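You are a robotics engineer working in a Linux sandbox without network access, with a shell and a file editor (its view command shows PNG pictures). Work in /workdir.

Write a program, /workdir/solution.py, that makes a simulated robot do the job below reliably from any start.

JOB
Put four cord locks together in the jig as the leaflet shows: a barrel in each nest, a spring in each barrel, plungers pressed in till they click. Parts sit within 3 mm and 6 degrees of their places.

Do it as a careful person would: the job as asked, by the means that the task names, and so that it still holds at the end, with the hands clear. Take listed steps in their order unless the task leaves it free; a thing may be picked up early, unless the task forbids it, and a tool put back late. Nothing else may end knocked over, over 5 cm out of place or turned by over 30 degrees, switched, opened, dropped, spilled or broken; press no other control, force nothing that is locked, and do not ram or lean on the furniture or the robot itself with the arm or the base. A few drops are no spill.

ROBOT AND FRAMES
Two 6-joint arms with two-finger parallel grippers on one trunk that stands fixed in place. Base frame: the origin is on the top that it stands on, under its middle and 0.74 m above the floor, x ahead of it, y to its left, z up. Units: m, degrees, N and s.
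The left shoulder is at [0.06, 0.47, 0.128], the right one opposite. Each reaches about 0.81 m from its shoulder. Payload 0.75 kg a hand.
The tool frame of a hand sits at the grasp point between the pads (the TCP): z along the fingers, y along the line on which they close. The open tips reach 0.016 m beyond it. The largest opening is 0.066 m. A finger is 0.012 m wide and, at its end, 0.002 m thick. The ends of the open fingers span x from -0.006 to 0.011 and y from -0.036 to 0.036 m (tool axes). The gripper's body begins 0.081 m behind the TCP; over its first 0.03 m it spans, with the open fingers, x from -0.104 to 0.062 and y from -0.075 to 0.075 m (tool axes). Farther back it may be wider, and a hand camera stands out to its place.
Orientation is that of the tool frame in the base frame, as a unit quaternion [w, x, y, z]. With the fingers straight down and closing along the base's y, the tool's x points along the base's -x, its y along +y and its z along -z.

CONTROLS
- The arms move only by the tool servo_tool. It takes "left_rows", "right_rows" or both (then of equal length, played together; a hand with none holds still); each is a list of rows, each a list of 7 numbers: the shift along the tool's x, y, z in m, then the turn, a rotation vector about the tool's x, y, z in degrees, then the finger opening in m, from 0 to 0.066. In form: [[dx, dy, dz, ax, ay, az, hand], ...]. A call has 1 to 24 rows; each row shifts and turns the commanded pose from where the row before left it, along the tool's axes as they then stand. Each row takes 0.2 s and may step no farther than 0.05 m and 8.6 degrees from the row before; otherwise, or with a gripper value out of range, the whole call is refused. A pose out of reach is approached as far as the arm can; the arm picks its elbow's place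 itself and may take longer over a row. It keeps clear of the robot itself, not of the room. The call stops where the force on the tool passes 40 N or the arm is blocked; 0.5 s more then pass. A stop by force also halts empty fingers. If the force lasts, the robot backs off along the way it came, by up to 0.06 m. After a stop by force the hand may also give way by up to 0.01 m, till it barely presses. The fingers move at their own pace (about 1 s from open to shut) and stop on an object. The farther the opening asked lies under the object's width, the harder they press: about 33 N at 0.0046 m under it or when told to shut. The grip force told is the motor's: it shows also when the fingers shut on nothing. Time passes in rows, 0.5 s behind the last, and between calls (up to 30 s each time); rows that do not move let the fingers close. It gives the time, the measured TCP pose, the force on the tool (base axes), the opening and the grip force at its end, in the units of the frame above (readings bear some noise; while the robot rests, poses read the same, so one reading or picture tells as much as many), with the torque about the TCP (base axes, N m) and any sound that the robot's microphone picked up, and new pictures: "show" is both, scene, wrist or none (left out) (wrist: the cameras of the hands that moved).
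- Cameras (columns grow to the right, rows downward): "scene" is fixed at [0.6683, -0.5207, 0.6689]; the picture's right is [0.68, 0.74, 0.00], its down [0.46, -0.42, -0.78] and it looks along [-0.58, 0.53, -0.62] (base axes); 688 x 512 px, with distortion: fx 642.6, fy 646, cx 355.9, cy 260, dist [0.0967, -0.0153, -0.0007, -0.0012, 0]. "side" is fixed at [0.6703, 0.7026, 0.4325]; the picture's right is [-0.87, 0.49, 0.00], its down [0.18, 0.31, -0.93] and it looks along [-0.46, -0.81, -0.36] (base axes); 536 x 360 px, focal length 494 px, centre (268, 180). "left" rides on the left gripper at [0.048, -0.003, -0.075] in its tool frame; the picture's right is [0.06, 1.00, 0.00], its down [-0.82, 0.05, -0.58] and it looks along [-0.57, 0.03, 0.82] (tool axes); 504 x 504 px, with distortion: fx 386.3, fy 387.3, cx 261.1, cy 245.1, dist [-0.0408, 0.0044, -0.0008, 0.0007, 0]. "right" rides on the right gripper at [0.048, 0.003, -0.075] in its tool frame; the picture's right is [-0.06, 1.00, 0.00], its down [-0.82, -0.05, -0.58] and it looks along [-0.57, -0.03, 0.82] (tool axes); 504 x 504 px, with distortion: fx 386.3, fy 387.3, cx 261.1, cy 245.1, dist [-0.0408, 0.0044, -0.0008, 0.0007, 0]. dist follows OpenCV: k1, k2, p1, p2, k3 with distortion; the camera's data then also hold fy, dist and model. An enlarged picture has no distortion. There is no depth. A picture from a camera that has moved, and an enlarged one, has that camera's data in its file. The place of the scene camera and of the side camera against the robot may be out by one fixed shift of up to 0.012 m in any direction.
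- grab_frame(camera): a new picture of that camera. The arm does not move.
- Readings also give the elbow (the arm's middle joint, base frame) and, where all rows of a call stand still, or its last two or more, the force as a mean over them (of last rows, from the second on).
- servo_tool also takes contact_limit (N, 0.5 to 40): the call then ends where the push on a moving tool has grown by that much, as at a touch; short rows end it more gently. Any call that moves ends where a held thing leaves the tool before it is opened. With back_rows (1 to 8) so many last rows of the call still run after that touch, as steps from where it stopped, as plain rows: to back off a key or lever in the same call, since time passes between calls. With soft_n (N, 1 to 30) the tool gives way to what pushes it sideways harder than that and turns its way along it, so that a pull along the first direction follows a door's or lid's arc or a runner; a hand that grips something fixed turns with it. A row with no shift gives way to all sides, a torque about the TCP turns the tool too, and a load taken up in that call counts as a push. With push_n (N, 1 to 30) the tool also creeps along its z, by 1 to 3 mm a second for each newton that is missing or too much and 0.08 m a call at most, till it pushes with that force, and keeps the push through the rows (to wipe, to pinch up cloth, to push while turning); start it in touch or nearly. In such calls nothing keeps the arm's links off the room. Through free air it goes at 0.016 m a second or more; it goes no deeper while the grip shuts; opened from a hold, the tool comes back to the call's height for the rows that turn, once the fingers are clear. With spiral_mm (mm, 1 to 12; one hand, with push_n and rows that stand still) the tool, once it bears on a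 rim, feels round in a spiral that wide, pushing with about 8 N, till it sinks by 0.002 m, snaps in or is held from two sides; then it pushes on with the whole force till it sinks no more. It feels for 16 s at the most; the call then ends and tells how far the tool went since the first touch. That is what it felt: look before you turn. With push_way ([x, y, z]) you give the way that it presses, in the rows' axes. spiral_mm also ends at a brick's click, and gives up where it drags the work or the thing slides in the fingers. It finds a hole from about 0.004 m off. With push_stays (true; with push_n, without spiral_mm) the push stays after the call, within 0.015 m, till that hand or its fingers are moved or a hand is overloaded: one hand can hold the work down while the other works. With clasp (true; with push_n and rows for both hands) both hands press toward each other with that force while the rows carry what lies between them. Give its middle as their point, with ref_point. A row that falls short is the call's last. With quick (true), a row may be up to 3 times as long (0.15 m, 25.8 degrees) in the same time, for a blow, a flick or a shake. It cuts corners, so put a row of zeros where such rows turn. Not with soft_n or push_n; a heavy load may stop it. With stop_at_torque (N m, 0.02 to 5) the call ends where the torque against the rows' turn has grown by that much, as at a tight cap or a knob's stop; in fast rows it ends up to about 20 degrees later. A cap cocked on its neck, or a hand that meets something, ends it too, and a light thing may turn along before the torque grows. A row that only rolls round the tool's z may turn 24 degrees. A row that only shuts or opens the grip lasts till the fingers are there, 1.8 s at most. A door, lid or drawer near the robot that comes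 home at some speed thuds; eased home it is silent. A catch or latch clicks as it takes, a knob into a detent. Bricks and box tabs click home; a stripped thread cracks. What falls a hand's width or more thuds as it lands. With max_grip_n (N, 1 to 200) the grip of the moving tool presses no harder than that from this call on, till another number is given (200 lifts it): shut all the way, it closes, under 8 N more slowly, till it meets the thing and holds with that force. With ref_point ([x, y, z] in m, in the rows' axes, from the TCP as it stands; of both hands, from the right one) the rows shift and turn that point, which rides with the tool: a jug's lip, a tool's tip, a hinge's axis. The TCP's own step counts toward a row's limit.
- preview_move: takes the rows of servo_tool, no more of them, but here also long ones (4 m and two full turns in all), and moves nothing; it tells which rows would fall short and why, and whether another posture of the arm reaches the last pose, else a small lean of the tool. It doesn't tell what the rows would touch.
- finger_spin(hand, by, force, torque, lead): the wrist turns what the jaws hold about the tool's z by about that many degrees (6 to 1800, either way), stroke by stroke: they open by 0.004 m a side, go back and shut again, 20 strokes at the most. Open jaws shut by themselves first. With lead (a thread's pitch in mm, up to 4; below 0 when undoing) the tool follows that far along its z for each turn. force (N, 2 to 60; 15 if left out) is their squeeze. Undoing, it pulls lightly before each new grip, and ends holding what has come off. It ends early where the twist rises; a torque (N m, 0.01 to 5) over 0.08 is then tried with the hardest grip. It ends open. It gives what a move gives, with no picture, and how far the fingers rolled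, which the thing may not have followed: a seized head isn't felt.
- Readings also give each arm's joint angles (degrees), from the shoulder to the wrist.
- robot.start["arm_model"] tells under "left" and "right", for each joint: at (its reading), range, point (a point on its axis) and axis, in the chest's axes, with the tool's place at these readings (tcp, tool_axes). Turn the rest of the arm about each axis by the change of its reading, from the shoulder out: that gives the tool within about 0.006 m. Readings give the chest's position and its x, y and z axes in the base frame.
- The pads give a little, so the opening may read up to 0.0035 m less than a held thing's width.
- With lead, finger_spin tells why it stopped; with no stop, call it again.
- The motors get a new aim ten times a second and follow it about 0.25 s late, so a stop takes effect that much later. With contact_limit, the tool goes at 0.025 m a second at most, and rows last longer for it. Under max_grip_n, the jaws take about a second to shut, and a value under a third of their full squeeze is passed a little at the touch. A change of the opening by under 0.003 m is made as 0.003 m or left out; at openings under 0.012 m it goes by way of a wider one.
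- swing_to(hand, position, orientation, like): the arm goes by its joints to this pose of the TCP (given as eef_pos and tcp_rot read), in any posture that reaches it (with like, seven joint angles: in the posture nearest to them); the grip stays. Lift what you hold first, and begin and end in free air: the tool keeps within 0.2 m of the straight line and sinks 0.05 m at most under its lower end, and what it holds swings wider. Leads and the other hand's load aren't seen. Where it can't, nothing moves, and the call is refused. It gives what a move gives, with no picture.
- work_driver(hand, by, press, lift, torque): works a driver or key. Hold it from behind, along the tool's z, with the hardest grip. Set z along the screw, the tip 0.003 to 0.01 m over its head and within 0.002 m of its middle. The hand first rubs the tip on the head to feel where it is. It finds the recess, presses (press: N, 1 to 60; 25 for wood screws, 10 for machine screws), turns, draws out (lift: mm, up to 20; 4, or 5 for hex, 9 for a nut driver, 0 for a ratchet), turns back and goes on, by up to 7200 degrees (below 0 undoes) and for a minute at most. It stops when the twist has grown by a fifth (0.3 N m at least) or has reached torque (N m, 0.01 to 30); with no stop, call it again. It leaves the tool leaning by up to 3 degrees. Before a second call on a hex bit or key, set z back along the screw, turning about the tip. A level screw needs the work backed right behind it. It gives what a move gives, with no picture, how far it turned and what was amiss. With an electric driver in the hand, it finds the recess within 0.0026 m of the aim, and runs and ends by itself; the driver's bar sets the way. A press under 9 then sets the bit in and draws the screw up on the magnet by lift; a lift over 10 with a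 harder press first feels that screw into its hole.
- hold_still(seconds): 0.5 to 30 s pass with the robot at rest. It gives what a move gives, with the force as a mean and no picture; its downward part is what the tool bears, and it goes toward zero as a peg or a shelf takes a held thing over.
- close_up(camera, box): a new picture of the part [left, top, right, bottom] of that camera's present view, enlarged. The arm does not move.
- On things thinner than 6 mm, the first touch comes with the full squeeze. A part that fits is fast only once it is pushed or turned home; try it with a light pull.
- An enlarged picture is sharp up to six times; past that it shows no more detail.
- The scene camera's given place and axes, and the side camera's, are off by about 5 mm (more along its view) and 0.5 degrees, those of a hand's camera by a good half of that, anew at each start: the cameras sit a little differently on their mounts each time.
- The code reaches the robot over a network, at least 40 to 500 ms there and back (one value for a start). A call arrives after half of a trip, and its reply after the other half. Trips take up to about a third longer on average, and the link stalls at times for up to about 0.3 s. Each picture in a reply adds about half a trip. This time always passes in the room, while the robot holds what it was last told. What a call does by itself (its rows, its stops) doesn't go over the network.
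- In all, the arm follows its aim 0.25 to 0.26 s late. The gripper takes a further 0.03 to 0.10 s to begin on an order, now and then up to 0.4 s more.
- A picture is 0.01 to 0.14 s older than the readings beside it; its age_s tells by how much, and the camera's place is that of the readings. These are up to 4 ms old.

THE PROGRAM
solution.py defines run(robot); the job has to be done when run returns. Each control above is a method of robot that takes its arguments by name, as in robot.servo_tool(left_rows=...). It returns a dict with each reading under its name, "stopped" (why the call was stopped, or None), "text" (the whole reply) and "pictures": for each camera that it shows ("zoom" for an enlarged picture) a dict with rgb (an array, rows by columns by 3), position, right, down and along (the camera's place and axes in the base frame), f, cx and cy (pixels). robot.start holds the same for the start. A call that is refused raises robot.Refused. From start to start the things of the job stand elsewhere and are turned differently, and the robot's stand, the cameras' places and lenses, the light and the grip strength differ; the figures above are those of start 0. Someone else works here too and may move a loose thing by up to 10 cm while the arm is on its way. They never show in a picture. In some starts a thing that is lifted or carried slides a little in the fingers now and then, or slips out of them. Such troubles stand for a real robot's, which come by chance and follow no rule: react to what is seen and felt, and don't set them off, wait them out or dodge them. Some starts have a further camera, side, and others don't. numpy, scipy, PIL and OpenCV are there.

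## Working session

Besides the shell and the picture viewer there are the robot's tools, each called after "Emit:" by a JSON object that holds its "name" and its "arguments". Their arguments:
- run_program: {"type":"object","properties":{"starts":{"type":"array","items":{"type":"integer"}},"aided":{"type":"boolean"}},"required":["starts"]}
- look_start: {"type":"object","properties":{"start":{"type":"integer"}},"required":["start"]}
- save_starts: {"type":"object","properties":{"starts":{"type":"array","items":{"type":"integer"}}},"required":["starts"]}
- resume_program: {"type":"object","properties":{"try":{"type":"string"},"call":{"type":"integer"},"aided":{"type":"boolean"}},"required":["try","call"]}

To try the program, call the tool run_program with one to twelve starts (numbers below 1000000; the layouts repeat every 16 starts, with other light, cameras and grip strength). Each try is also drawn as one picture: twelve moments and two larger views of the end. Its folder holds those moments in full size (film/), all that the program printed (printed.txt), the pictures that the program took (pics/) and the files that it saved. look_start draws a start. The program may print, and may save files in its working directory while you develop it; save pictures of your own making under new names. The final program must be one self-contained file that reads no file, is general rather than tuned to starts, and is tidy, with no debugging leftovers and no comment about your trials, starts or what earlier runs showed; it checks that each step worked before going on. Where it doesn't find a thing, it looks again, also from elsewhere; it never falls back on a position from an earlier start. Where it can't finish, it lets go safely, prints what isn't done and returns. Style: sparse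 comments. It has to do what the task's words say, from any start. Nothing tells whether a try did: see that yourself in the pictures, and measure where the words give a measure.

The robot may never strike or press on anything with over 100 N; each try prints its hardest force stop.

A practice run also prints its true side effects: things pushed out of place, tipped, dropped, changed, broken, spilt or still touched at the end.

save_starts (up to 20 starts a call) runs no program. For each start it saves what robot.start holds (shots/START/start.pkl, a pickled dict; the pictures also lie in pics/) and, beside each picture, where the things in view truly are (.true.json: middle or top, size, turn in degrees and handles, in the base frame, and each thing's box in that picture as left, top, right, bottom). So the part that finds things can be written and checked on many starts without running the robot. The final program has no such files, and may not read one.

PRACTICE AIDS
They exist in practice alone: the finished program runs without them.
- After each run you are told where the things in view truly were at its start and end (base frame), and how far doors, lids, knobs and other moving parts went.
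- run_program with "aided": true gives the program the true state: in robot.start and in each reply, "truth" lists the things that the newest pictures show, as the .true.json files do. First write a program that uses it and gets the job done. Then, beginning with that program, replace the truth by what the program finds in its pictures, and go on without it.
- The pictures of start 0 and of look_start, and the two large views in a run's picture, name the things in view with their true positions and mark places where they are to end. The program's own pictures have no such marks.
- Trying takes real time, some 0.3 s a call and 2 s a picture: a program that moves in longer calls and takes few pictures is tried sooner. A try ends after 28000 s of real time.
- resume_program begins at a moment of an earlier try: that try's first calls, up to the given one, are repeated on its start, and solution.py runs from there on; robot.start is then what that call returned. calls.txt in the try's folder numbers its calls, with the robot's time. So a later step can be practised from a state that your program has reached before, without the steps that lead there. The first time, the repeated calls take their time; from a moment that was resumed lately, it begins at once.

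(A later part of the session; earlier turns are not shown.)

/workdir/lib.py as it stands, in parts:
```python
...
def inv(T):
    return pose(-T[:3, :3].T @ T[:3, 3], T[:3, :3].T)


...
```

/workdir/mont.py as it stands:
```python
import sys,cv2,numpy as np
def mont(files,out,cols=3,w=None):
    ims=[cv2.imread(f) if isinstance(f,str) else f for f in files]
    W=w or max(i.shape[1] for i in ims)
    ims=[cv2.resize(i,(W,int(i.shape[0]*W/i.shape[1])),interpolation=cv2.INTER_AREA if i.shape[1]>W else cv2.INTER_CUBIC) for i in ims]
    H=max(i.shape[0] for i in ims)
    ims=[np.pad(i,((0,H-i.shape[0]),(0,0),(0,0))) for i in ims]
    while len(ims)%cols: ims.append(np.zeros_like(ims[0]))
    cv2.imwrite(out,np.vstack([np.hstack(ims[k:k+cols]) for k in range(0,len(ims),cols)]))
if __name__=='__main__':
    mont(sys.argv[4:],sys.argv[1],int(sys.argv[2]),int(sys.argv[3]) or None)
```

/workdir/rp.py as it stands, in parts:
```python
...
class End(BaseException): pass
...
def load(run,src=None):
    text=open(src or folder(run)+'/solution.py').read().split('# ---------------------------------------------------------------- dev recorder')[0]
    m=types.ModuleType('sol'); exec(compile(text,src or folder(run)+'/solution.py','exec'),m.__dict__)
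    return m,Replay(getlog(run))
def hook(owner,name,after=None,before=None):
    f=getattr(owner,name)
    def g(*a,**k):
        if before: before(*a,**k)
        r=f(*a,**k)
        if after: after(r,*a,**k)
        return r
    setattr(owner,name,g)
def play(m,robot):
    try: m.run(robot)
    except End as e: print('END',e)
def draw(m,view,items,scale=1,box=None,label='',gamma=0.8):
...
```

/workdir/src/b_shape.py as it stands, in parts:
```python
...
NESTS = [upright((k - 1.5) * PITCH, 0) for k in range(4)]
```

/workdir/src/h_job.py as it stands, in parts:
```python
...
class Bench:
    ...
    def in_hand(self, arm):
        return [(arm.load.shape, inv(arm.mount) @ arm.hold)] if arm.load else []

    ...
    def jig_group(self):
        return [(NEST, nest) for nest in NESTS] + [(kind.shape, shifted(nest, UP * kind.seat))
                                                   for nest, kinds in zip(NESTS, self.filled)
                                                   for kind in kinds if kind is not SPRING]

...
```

```bash
cd /workdir; cut -c1-330 runs/009_start3/notes.txt
```

```text
fetch barrel 0 [np.float64(0.5), np.float64(0.5), np.float64(0.4), np.float64(0.6)]
grip barrel 0.0228 32.7 ow: [0.087, -0.3881, 0.4221]
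right joints allow a turn about the tool's z of: [110.0, -240.0]
chest position: [-0.0001, -0.0001, 0.1279]
chest axes: [[1.0, 0.0, 0.0], [0.0, 1.0, 0.0], [0.0, 0.0, 1.0]]
hover [-1.82 -1.02 25.71 -0.07  0.41 -0.02] [-0.4 -6.1 -4. ] 0.0228
settled [ 0.41 -0.17 15.74 -0.04 -0.06 -0.18] [ 0.4  7.5 -0.5] 0.0228
seen [ 0.29 -0.52 16.02 -0.29 -0.1  -0.11] [ 0.4  7.5 -0.5] 0.0228
down 5 [0.02 0.28 5.89 0.08 0.13 0.06] [ 0.   3.2 -2.3] 0.0228
down 11.6 [-0.11  0.1  -0.   -0.25  0.12 -0.02] [0.8 6.7 2.2] 0.0228
seen [-0.4  -2.39 -2.05 -2.89 -0.26  0.07] [0.8 6.7 2.2] 0.0228
fetch barrel 1 [np.float64(0.6), np.float64(0.2), np.float64(0.3)]
grip barrel 0.0228 33.1 bow: [0.1031, -0.409, 0.4249]
right joints allow a turn about the tool's z of: [90.0, -250.0]
chest position: [-0.0001, -0.0001, 0.1279]
chest axes: [[1.0, 0.0, 0.0], [0.0, 1.0, 0.0], [0.0, 0.0, 1.0]]
hover [-2.55  0.21 23.86  0.14  0.33 -0.24] [ 0.5  3.2 -0.8] 0.0228
settled [-0.86 -0.61 15.85 -0.07  0.21 -0.08] [ -2.4 -10.3  -3.9] 0.0228
seen [-0.35 -0.5  15.73 -0.25 -0.08 -0.15] [ -2.4 -10.3  -3.9] 0.0228
down 5 [ 0.34  0.16  6.79 -0.   -0.08  0.02] [ 0.  -2.6 -2.2] 0.0228
down 11.6 [ 0.2   0.35  1.66  0.02 -0.31  0.05] [-0.2 -1.6 -1.5] 0.0228
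seen [ 0.12 -1.37  0.83 -2.18 -1.08  0.44] [-0.2 -1.6 -1.5] 0.0228
fetch barrel 2 [np.float64(0.3)]
grip barrel 0.0228 32.5 elbow: [0.0949, -0.44, 0.43]
right joints allow a turn about the tool's z of: [140.0, -210.0]
chest position: [-0.0001, -0.0001, 0.1279]
chest axes: [[1.0, 0.0, 0.0], [0.0, 1.0, 0.0], [0.0, 0.0, 1.0]]
hover [-1.75  1.5  26.3   0.1   0.38 -0.18] [-0.8 -4.8 -1. ] 0.0228
settled [-0.08 -0.13 15.85  0.02 -0.08 -0.11] [ 1.2  2.7 -2. ] 0.0228
seen [-0.21 -0.23 15.68  0.02 -0.17 -0.06] [ 1.2  2.7 -2. ] 0.0228
down 5 [ 0.88  0.03  9.57  0.03 -0.17 -0.03] [ 1.6 15.3  5.7] 0.0228
down 11.6 [ 0.67 -0.01  9.14 -0.07 -0.63 -0.01] [-1.9 -7.2  2.3] 0.0228
seen [ 0.66  0.19  9.29 -0.08 -0.5   0.02] [-1.9 -7.2  2.3] 0.0228
fetch barrel 3 []
fetch barrel 3 []
fetch barrel 3 []
fetch barrel 3 []
fetch barrel 3 [np.float64(0.2)]
grip barrel 0.0228 32.6 ow: [0.1391, -0.3392, 0.393]
right joints allow a turn about the tool's z of: [100.0, -240.0]
chest position: [-0.0001, -0.0001, 0.1279]
chest axes: [[1.0, 0.0, 0.0], [0.0, 1.0, 0.0], [0.0, 0.0, 1.0]]
hover [-2.81  1.18 23.29 -0.12  0.9  -0.1 ] [ -0.7 -17.4  -5.6] 0.0228
settled [ 0.74  0.25 17.27 -0.09 -0.24  0.09] [ 2.3 10.4  1.1] 0.0228
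seen [ 0.51  0.46 17.73 -0.03 -0.86  0.24] [ 2.3 10.4  1.1] 0.0228
down 5 [ 0.92  0.36 11.16 -0.04 -0.41  0.14] [ -3.4 -23.3  -4.8] 0.0228
down 11.6 [ 1.39  0.27 10.35 -0.04 -0.52  0.14] [ -2.3 -18.    2.9] 0.0228
seen [ 1.56  0.31  9.24  1.66 -0.32 -0.3 ] [ -2.3 -18.    2.9] 0.0228
fetch spring 0 [np.float64(0.6), np.float64(0.5), np.float64(1.1), np.float64(0.6)]
grip spring 0.0112 32.9 bow: [0.037, -0.3701, 0.4161]
right joints allow a turn about the tool's z of: [70.0, -270.0]
chest position: [-0.0001, -0.0001, 0.1279]
chest axes: [[1.0, 0.0, 0.0], [0.0, 1.0, 0.0], [0.0, 0.0, 1.0]]
hover [-1.61 -0.6  47.8   0.29 -2.58  0.43] [ 0.6 -0.8 -0.6] 0.0112
settled [ 0.17 -0.46 36.21 -0.09 -0.02 -0.3 ] [-0.9 -0.2 -1.1] 0.0112
seen [ 0.25 -0.46 36.18 -0.13 -0.62 -0.24] [-0.9 -0.2 -1.1] 0.0112
down 6 [ 0.08  0.49 25.58  0.08 -0.06  0.16] [ 0.  -0.8 -1.4] 0.0112
seen [ 1.78  0.58 23.93 -0.2  -2.59  0.07] [ 0.  -0.8 -1.4] 0.0112
fetch spring 1 [np.float64(0.2), np.float64(0.8), np.float64(0.2)]
grip spring 0.0113 33.4 lbow: [0.06, -0.4159, 0.4288]
right joints allow a turn about the tool's z of: [260.0, -80.0]
chest position: [-0.0001, -0.0001, 0.1279]
chest axes: [[1.0, 0.0, 0.0], [0.0, 1.0, 0.0], [0.0, 0.0, 1.0]]
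hover [-1.08  0.08 42.13  1.06 -1.64 -0.08] [ 0.3 -4.1 -3.2] 0.0113
settled [ 0.32  0.56 34.72  0.2  -0.05 -0.01] [ 1.8  4.4 -0.5] 0.0113
seen [-0.04  0.84 34.46  0.02  0.21  0.04] [ 1.8  4.4 -0.5] 0.0113
down 6 [-1.28  0.61 26.32  0.03 -0.05 -0.15] [2.1 7.3 0.5] 0.0113
seen [-2.15  0.64 25.54 -0.1   0.64 -0.17] [2.1 7.3 0.5] 0.0113
fetch spring 2 [np.float64(0.8), np.float64(0.3)]
grip spring 0.0112 33.3 bow: [0.0551, -0.3461, 0.4079]
right joints allow a turn about the tool's z of: [90.0, -80.0]
chest position: [-0.0001, -0.0001, 0.1279]
chest axes: [[1.0, 0.0, 0.0], [0.0, 1.0, 0.0], [0.0, 0.0, 1.0]]
hover [-1.07 -0.59 46.44 -0.03 -0.25 -0.15] [1.5 5.2 1. ] 0.0112
settled [-0.14  0.72 34.7   0.06 -0.09  0.03] [ 1.1  9.4 -0.5] 0.0112
seen [ 0.16  0.71 34.34 -0.25 -0.08 -0.  ] [ 1.1  9.4 -0.5] 0.0112
down 6 [-0.35  1.32 27.79  0.2   0.   -0.06] [ 3.  12.2  2.9] 0.0112
seen [ 2.56  2.06 25.11  2.16 -6.43 -0.11] [ 3.  12.2  2.9] 0.0112
fetch spring 3 [np.float64(1.0)]
grip spring 0.011 33.3 bow: [0.045, -0.4301, 0.431]
right joints allow a turn about the tool's z of: [150.0, -190.0]
chest position: [-0.0001, -0.0001, 0.1279]
chest axes: [[1.0, 0.0, 0.0], [0.0, 1.0, 0.0], [0.0, 0.0, 1.0]]
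hover [-2.38  3.26 42.54  0.63 -0.1   0.11] [-1.1 -2.7 -5.1] 0.0113
settled [-0.94  0.26 36.29 -0.06  0.1  -0.01] [0.  3.7 0.4] 0.0113
seen [-1.15  0.45 35.47  0.42  0.26 -0.01] [0.  3.7 0.4] 0.0113
down 6 [ 0.85 -0.01 28.24 -0.16 -0.13 -0.28] [ 1.8 20.8  2.6] 0.0113
seen [ 0.75  0.25 27.87  0.43 -0.42 -0.29] [ 1.8 20.8  2.6] 0.0113
fetch plunger 0 [np.float64(0.5), np.float64(9.0), np.float64(0.7), np.float64(3.3)]
grip plunger 0.0196 33.3 bow: [0.0791, -0.4679, 0.4332]
left joints allow a turn about the tool's z of: [260.0, -80.0]
chest position: [-0.0001, -0.0001, 0.1279]
chest axes: [[1.0, 0.0, 0.0], [0.0, 1.0, 0.0], [0.0, 0.0, 1.0]]
hover [-0.05 -1.68 48.29 -0.15  0.8   0.43] [-0.3 15.  -5.8] 0.0196
settled [-0.02  0.16 38.68 -0.03  0.12 -0.14] [-0.2  1.  -0.1] 0.0196
seen [-0.48  0.41 38.69 -0.02 -0.2   0.33] [-0.2  1.  -0.1] 0.0196
down 5 [-0.57  0.59 27.95 -0.02  0.14 -0.01] [-0.7  4.3 -2.3] 0.0196
down 10 [-0.51  0.85 21.67  0.1   0.02 -0.01] [  0.8 -11.9   1. ] 0.0196
seen [-0.08 -1.89 22.65 -8.26 -0.01 -0.07] [  0.8 -11.9   1. ] 0.0196
push 8 [-1.27 -2.17 20.78 -8.25  0.67 -0.02] [  2.6 -16.7  15. ] 0.0196
.8, 0.6]
right_mean force: [0.94, 0.09, 0.07]
right_wrist_torque: [-0.03, 0.03, 0.03]
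right_opening: 0.0242
right_gripper_force: 0.0
right_joint angles: [5.0, -7.9, 0.0, 80.2, 2.1, 106.3, 4.6]
right_elbow: [0.078, -0.4681, 0.4328]
left joints allow a turn about the tool's z of: [250.0, -90.0]
chest position: [-0.0001, -0.0001, 0.1279]
chest axes: [[1.0, 0.0, 0.0], [0.0, 1.0, 0.0], [0.0, 0.0, 1.0]]
push 16 [-2.94 -2.23 20.39 -8.36  1.46  0.03] [  1.  -10.9  22.1] 0.0197
]
right_mean force: [1.23, -0.07, 0.21]
right_wrist_torque: [0.0, 0.02, -0.01]
right_opening: 0.0242
right_gripper_force: 0.0
right_joint angles: [5.0, -7.9, 0.0, 80.2, 2.1, 106.3, 4.6]
right_elbow: [0.078, -0.4681, 0.4328]
left joints allow a turn about the tool's z of: [250.0, -90.0]
chest position: [-0.0001, -0.0001, 0.1279]
chest axes: [[1.0, 0.0, 0.0001], [0.0, 1.0, 0.0], [-0.0001, 0.0, 1.0]]
push 26 [-5.64 -2.49 18.48 -8.46  2.47  0.22] [-0.5  2.  28.8] 0.0202
ight_mean force: [0.9, 0.07, 0.36]
right_wrist_torque: [0.0, 0.0, 0.02]
right_opening: 0.0242
right_gripper_force: 0.0
right_joint angles: [5.0, -7.9, 0.0, 80.2, 2.1, 106.3, 4.6]
right_elbow: [0.078, -0.4681, 0.4328]
left joints allow a turn about the tool's z of: [250.0, -90.0]
chest position: [-0.0001, -0.0001, 0.1279]
chest axes: [[1.0, 0.0, 0.0001], [0.0, 1.0, -0.0001], [-0.0001, 0.0001, 1.0]]
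seen [-5.26 -1.19 20.01 -4.63  2.13 -0.52] [-0.5  2.  28.8] 0.0202
fetch plunger 1 [np.float64(4.6), np.float64(0.6), np.float64(3.0)]
grip plunger 0.0196 33.0 lbow: [0.078, -0.4681, 0.4328]
left joints allow a turn about the tool's z of: [260.0, -80.0]
chest position: [-0.0001, -0.0001, 0.1279]
chest axes: [[1.0, 0.0, 0.0], [0.0, 1.0, 0.0], [0.0, 0.0, 1.0]]
hover [ 0.47  0.84 48.63 -0.29  0.18  0.45] [-2.5 13.7 -5.6] 0.0196
settled [ 0.08  0.47 37.18 -0.04 -0.05 -0.12] [0.  1.3 0.3] 0.0196
seen [ 0.34  0.34 37.45 -0.33 -0.03  0.16] [0.  1.3 0.3] 0.0196
down 5 [-1.56 -0.07 28.25  0.02  0.2   0.16] [ 1.9 -8.1  1.9] 0.0196
down 10 [-0.75  0.04 22.46  0.03  0.08  0.04] [  1.3 -12.7   1.5] 0.0196
seen [-1.36  0.16 22.73 -0.08 -0.42  0.17] [  1.3 -12.7   1.5] 0.0196
push 8 [-2.17 -0.21 20.45 -0.19  0.15  0.29] [ 0.9 -5.4 12. ] 0.0196
2, 0.3]
right_mean force: [0.19, -0.02, 0.07]
right_wrist_torque: [-0.02, 0.01, 0.02]
right_opening: 0.0242
right_gripper_force: 0.1
right_joint angles: [5.0, -8.0, 0.0, 80.2, 2.1, 106.3, 4.7]
right_elbow: [0.0772, -0.468, 0.4329]
left joints allow a turn about the tool's z of: [250.0, -90.0]
chest position: [-0.0001, -0.0001, 0.1279]
chest axes: [[1.0, 0.0, 0.0], [0.0, 1.0, 0.0], [0.0, 0.0, 1.0]]
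push 16 [-3.2  -0.28 20.07 -0.3   0.72  0.29] [ 0.6 -2.  20.8] 0.0197
]
right_mean force: [0.24, 0.02, 0.13]
right_wrist_torque: [0.01, -0.02, 0.02]
right_opening: 0.0242
right_gripper_force: 0.1
right_joint angles: [5.0, -8.0, 0.0, 80.2, 2.1, 106.3, 4.7]
right_elbow: [0.0772, -0.468, 0.4329]
left joints allow a turn about the tool's z of: [250.0, -90.0]
chest position: [-0.0001, -0.0001, 0.1279]
chest axes: [[1.0, 0.0, 0.0001], [0.0, 1.0, 0.0], [-0.0001, 0.0, 1.0]]
push 26 [-5.91 -0.13 17.51 -0.41  1.97  0.3 ] [ 0.4  4.  29.9] 0.0202

right_mean force: [0.14, -0.02, 0.06]
right_wrist_torque: [0.01, -0.01, 0.02]
right_opening: 0.0242
right_gripper_force: 0.1
right_joint angles: [5.0, -8.0, 0.0, 80.2, 2.1, 106.3, 4.7]
right_elbow: [0.0772, -0.468, 0.4329]
left joints allow a turn about the tool's z of: [250.0, -90.0]
chest position: [-0.0001, -0.0001, 0.1279]
chest axes: [[1.0, 0.0, 0.0001], [0.0, 1.0, 0.0], [-0.0001, 0.0, 1.0]]
seen [-5.31 -3.77 19.45 -8.23  1.69 -0.57] [ 0.4  4.  29.9] 0.0202
fetch plunger 2 [np.float64(3.1), np.float64(4.5)]
grip plunger 0.0166 32.4 bow: [0.0772, -0.468, 0.4329]
left joints allow a turn about the tool's z of: [170.0, -180.0]
chest position: [-0.0001, -0.0001, 0.1279]
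chest axes: [[1.0, 0.0, 0.0], [0.0, 1.0, 0.0], [0.0, 0.0, 1.0]]
hover [ 2.44  0.04 47.69 -0.68  2.95  0.08] [-0.4  6.8 -3.2] 0.0166
settled [ 0.1   0.33 35.66  0.08 -0.05  0.05] [-0.4  7.3 -2.9] 0.0166
seen [ 0.01  0.1  36.39  0.27  0.04 -0.43] [-0.4  7.3 -2.9] 0.0166
down 5 [ 1.12  0.3  25.85 -0.03 -0.23 -0.16] [-0.9  6.9 -3.6] 0.0166
down 10 [ 0.44  0.4  23.2  -0.05 -0.05 -0.08] [-0.4  3.7 -2.3] 0.0166
seen [ 0.52  0.2  22.63 -0.09 -0.01 -0.07] [-0.4  3.7 -2.3] 0.0166
push 8 [-0.23  0.13 18.5  -0.36  1.54 -0.04] [  2.6 -20.9  12.8] 0.0166
an force: [-0.07, 0.2, 0.06]
right_wrist_torque: [0.0, 0.0, 0.01]
right_opening: 0.0242
right_gripper_force: 0.0
right_joint angles: [5.0, -8.0, 0.0, 80.2, 2.1, 106.3, 4.7]
right_elbow: [0.0772, -0.468, 0.4329]
left joints allow a turn about the tool's z of: [170.0, -180.0]
chest position: [-0.0001, -0.0001, 0.1279]
chest axes: [[1.0, 0.0, 0.0001], [0.0, 1.0, 0.0], [-0.0001, 0.0, 1.0]]
heard: snap
push 16 [ 0.09  0.18 18.29 -0.45  2.76 -0.06] [  1.8 -18.   22.3] 0.0166
]
right_mean force: [-0.03, -0.17, 0.06]
right_wrist_torque: [0.0, 0.01, 0.0]
right_opening: 0.0242
right_gripper_force: 0.0
right_joint angles: [5.0, -8.0, 0.0, 80.2, 2.1, 106.3, 4.7]
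right_elbow: [0.0772, -0.468, 0.4329]
left joints allow a turn about the tool's z of: [170.0, -180.0]
chest position: [-0.0001, -0.0001, 0.1279]
chest axes: [[1.0, 0.0, 0.0001], [0.0, 1.0, 0.0], [-0.0001, 0.0, 1.0]]
push 26 [-0.89 -0.09 15.99 -0.71  3.97 -0.02] [  1.1 -17.7  32.5] 0.0166
ht_mean force: [-0.07, 0.11, -0.07]
right_wrist_torque: [-0.01, -0.03, -0.01]
right_opening: 0.0242
right_gripper_force: 0.0
right_joint angles: [5.0, -8.0, 0.0, 80.2, 2.1, 106.3, 4.7]
right_elbow: [0.0772, -0.468, 0.4329]
left joints allow a turn about the tool's z of: [170.0, -180.0]
chest position: [-0.0001, -0.0001, 0.1279]
chest axes: [[1.0, 0.0, 0.0001], [0.0, 1.0, 0.0], [-0.0001, 0.0, 1.0]]
seen [-0.75 -0.54 18.78  0.03  4.12 -0.3 ] [  1.1 -17.7  32.5] 0.0166
fetch plunger 3 [np.float64(4.5)]
grip plunger 0.0166 33.2 bow: [0.0772, -0.468, 0.4329]
left joints allow a turn about the tool's z of: [170.0, -170.0]
chest position: [-0.0001, -0.0001, 0.1279]
chest axes: [[1.0, 0.0, 0.0], [0.0, 1.0, 0.0], [0.0, 0.0, 1.0]]
hover [-0.44  1.13 49.2   0.48  3.84 -0.54] [-1.5  4.7 -2.9] 0.0166
settled [ 0.2  -0.56 36.36 -0.06  0.17  0.09] [-0.8 -4.3 -0.8] 0.0166
seen [-0.21 -0.7  37.42  0.11 -0.17 -0.02] [-0.8 -4.3 -0.8] 0.0166
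down 5 [ 1.29 -0.47 27.14  0.06 -0.25 -0.19] [ 0.2  6.1 -2.5] 0.0166
down 10 [ 0.15 -0.3  22.16 -0.21 -0.03 -0.16] [ 0.  -5.8 -0.3] 0.0166
seen [ 0.08 -0.36 20.77 -0.19  0.47 -0.27] [ 0.  -5.8 -0.3] 0.0166
push 8 [-0.29 -0.38 18.89 -0.12  1.53 -0.25] [  1.1 -16.   14.1] 0.0166
6]
right_mean force: [0.14, 0.07, -0.15]
right_wrist_torque: [0.0, 0.0, 0.02]
right_opening: 0.0242
right_gripper_force: 0.0
right_joint angles: [5.0, -8.0, 0.0, 80.2, 2.1, 106.3, 4.7]
right_elbow: [0.0772, -0.468, 0.4329]
left joints allow a turn about the tool's z of: [170.0, -180.0]
chest position: [-0.0001, -0.0001, 0.1279]
chest axes: [[1.0, 0.0, 0.0001], [0.0, 1.0, 0.0], [-0.0001, 0.0, 1.0]]
push 16 [-0.47 -0.13 17.92 -0.22  2.61 -0.19] [  0.7 -13.9  21.5] 0.0166
: [0.15, -0.11, 0.0]
right_wrist_torque: [0.0, 0.04, 0.03]
right_opening: 0.0242
right_gripper_force: 0.0
right_joint angles: [5.0, -8.0, 0.0, 80.2, 2.1, 106.3, 4.7]
right_elbow: [0.0772, -0.468, 0.4329]
left joints allow a turn about the tool's z of: [170.0, -180.0]
chest position: [-0.0001, -0.0001, 0.1279]
chest axes: [[1.0, 0.0, 0.0001], [0.0, 1.0, 0.0001], [-0.0001, -0.0001, 1.0]]
heard: snap
push 26 [-0.54 -0.67 15.95 -0.44  3.66 -0.38] [  0.1 -15.7  32.7] 0.0166
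mean force: [-0.02, -0.01, 0.02]
right_wrist_torque: [0.04, 0.0, 0.04]
right_opening: 0.0242
right_gripper_force: 0.1
right_joint angles: [5.0, -8.0, 0.0, 80.2, 2.1, 106.3, 4.7]
right_elbow: [0.0772, -0.468, 0.4329]
left joints allow a turn about the tool's z of: [170.0, -180.0]
chest position: [-0.0001, -0.0001, 0.1279]
chest axes: [[1.0, 0.0, 0.0001], [0.0, 1.0, 0.0001], [-0.0001, -0.0001, 1.0]]
seen [-1.66 -1.06 18.29 -0.4   5.77 -0.33] [  0.1 -15.7  32.7] 0.0166
```

View /workdir/runs/009_start3/film.png

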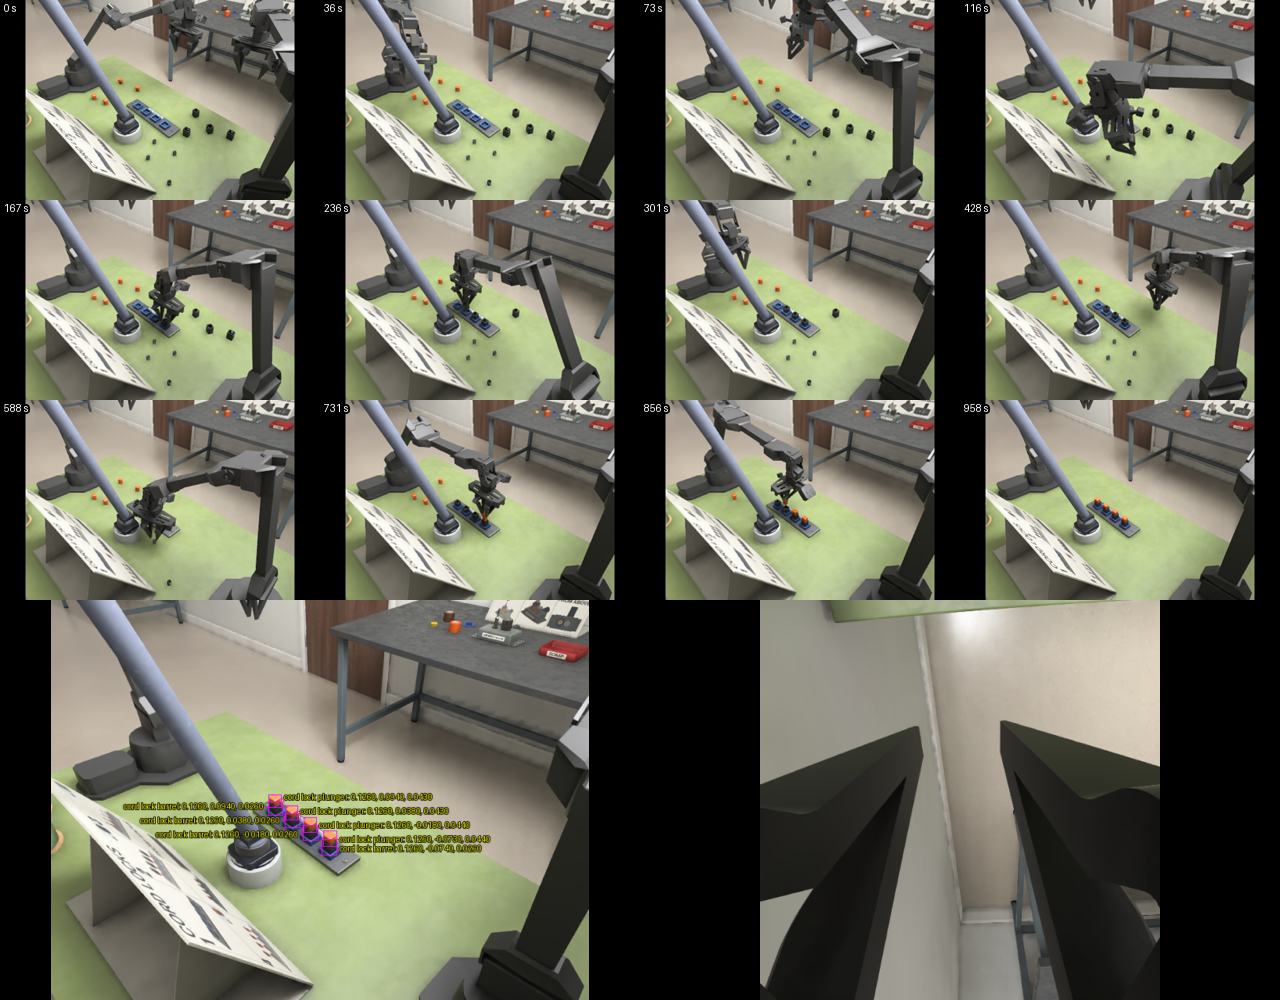

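```bash
cd /workdir && grep -E "^(fetch|hover|settled|seen|down|push|heard|trouble)" runs/009_start0/notes.txt | sed 's/np.float64//g; s/  */ /g' | cut -c1-90 | head -64; cat > tmp/fits.py <<'E'
from rp import *
import sys
m,robot=load(sys.argv[1]); m.note=lambda *a:None
lo,hi=int(sys.argv[2]),int(sys.argv[3]); ims=[]; cnt=[0]
def after(r,job,arm,number,spin):
    cnt[0]+=1
    if lo<=cnt[0]<hi:
        v=job.view; held=job.in_hand(arm); J=m.inv(v.pose)@r@m.inv(spin)@m.inv(m.NESTS[number]); g=job.jig_group()
        ims.append(draw(m,v,[(g,J,held,(0,255,255)),([(held[0][0],np.eye(4))],held[0][1],[(s,J@p) for s,p in g])],2,[100,60,420,380],f'{cnt[0]} n{robot.n}'))
    if cnt[0]>=hi: raise End('done')
hook(m.Job,'aim',after); play(m,robot); mont(ims,'tmp/o.png',3,520)
E
time ./py tmp/fits.py 009_start0 1 7
```

```text
fetch barrel 0 [(0.8), (0.6), (2.3), (0.5)]
hover [ 0.51 -0.87 28.74 -6.52 0.26 -0.18] [0.4 9.2 1.5] 0.0198
settled [-0.17 0.14 15.57 -0.04 -0.16 0.15] [-2. -3.7 -2.9] 0.0198
seen [ 0.8 -0.27 16.88 2.83 0.57 0.33] [-2. -3.7 -2.9] 0.0198
down 5 [ 1.27 -1.86 13.03 -0.34 -0.41 0.03] [ 2.9 6.5 10.5] 0.0198
down 11.6 [ 1.98 -2.45 12.7 -0.58 -1.21 -0.02] [ 1.2 -7.6 12.3] 0.0198
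seen [ 1.91 -2.98 14.23 0. -0.88 0.11] [ 1.2 -7.6 12.3] 0.0198
fetch barrel 1 [(0.7), (2.3), (0.2)]
hover [-2.64 -0.04 27.29 -0.47 0.07 0.26] [ 0.6 -1.9 -0.6] 0.0232
settled [ 0.34 0.48 15.01 0.08 0.07 -0.01] [ 0.1 -2.7 -2.5] 0.0232
seen [ 0.53 0.32 15.07 0.09 0.2 -0.11] [ 0.1 -2.7 -2.5] 0.0232
down 5 [-0.03 -0.58 6.62 0.07 -0.03 0.08] [ 0.9 8.2 -0.7] 0.0232
down 11.6 [ 0.04 -0.27 -0.37 0.17 0.2 0.06] [-0.2 1.2 -2.8] 0.0232
seen [-0.41 -2.7 -2.45 -2.52 0.2 0.05] [-0.2 1.2 -2.8] 0.0232
fetch barrel 2 [(2.4), (0.2)]
hover [-1.16 -1.8 25.58 0.19 0.14 0.31] [ -2.2 -12.8 -4.9] 0.0228
settled [ 0.28 -0. 13.69 0.07 0.15 0.27] [-1.6 -5.7 -3.4] 0.0228
seen [-0.21 -0.28 12.55 1.62 0.22 0.42] [-1.6 -5.7 -3.4] 0.0228
down 5 [ 0.85 0.27 8.43 0.03 -0.34 0.07] [-1. 2.2 -1.3] 0.0228
down 11.6 [ 0.52 0.26 8.03 0.02 -0.45 0.18] [ -2.9 -14.9 -0.7] 0.0228
seen [ 0.83 0.97 8.71 0.88 -0.35 0.18] [ -2.9 -14.9 -0.7] 0.0228
fetch barrel 3 [(2.5)]
hover [ 1.16 0.38 27.11 -1.05 0.4 -0.17] [ -0.2 -13.7 -4.3] 0.0232
settled [-0.3 -1.88 15.37 -0.12 0.18 -0.02] [ 1.4 22.5 3.5] 0.0232
seen [ 0.18 -1.68 15.18 -0.02 0.63 -0.07] [ 1.4 22.5 3.5] 0.0232
down 5 [ 0.04 -0.14 7.21 0.11 -0.04 0.15] [ 0.3 -4.8 -1.5] 0.0232
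down 11.6 [-0.14 0.08 0.92 -0.11 -0.03 0.24] [-1. -7.9 -2.3] 0.0232
seen [ 0.19 0.31 1.09 1.37 -1.95 -0.12] [-1. -7.9 -2.3] 0.0232
fetch spring 0 [(21.3), (0.7), (0.5), (0.6)]
hover [-0.24 0.96 48.66 1.25 -0.44 0.03] [ -1. -11.3 -3.8] 0.0112
settled [-0.16 -1.24 36.43 -0.31 -0.01 0.13] [ 0.7 7.6 -0.7] 0.0112
seen [-0.22 -1.53 36.59 -0.93 0.1 0.08] [ 0.7 7.6 -0.7] 0.0112
down 6 [ 1.66 3.48 31.86 0.24 -0.62 0.15] [-0.7 9.3 10.4] 0.0112
seen [ 1.26 3.15 32.95 -0.76 -0.23 0.16] [-0.7 9.3 10.4] 0.0112
fetch spring 1 [(21.4), (0.2), (0.4)]
hover [-1.55 0.44 46.35 -0.11 -0.16 0.09] [-1.5 -3.8 -2.3] 0.0112
settled [ 0.12 -0.42 35.87 -0.1 -0.04 -0.17] [0.9 7.4 0.7] 0.0112
seen [-0.08 -0.4 35.52 -0.05 -0.05 -0.32] [0.9 7.4 0.7] 0.0112
down 6 [-0.06 -0.22 26.86 -0.17 -0.03 -0.12] [ 1.8 10.9 1.9] 0.0112
seen [-0.75 0.07 24.89 -0.28 -1.51 -0.02] [ 1.8 10.9 1.9] 0.0112
fetch spring 2 [(21.4), (0.2)]
hover [-0.8 0.54 49.18 -0.47 -1.18 -0.08] [-0.6 1.6 0. ] 0.011
settled [-1.06 -1.73 38.28 -0.36 0.08 0.02] [0.4 9.1 2.2] 0.011
seen [-1.14 -1.48 38.81 -0.29 -0.25 -0.04] [0.4 9.1 2.2] 0.011
down 6 [ 0.22 -0.16 26.23 -0.06 -0.01 0.04] [ 0.9 1. -0.7] 0.011
seen [ 1.38 -0.4 25.92 -0.03 -4.07 0.03] [ 0.9 1. -0.7] 0.011
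fetch spring 3 [inf]
fetch spring 3 [inf]
fetch spring 3 [inf]
fetch spring 3 [inf]
fetch spring 3 [inf]
fetch spring 3 [inf]
fetch plunger 0 [(0.5), (0.4), (5.0), (0.7)]
hover [-0.04 3.19 46.58 -0.76 0.44 0.63] [-1.5 10.7 -3.4] 0.0196
settled [-0.57 -0.1 36.78 -0.07 0.2 -0.04] [-1.7 5.1 -1.7] 0.0196
seen [-0.74 -0.19 36.85 -0.32 0.43 0.11] [-1.7 5.1 -1.7] 0.0196
down 5 [-1.07 1.62 35.66 0.15 0.65 0.01] [-1.7 8.1 4.2] 0.0196
down 10 [-1.39 3.67 34.36 0.39 0.88 -0.11] [ 0.4 -10.3 15.1] 0.0196
seen [-1.31 1.08 35.55 -5.65 0.61 0.15] [ 0.4 -10.3 15.1] 0.0196
push 8 [-1.31 1.18 35.55 -5.65 0.61 0.15] [-1.1 -3.8 11. ] 0.0196
push 16 [-1.78 1.31 35.33 -5.75 1.07 0.17] [ -0.2 -10.3 21.3] 0.0196
push 26 [-4.8 8.8 28.2 -5.38 2.24 -0.32] [-4.5 -6.1 28.9] 0.0198
seen [ -4.62 1.48 26.03 -19.91 2.72 0.56] [-4.5 -6.1 28.9] 0.0198
fetch plunger 1 [(0.5), (4.6), (0.6)]
END done
real	0m20.390s
user	0m22.167s
sys	0m0.276s
```

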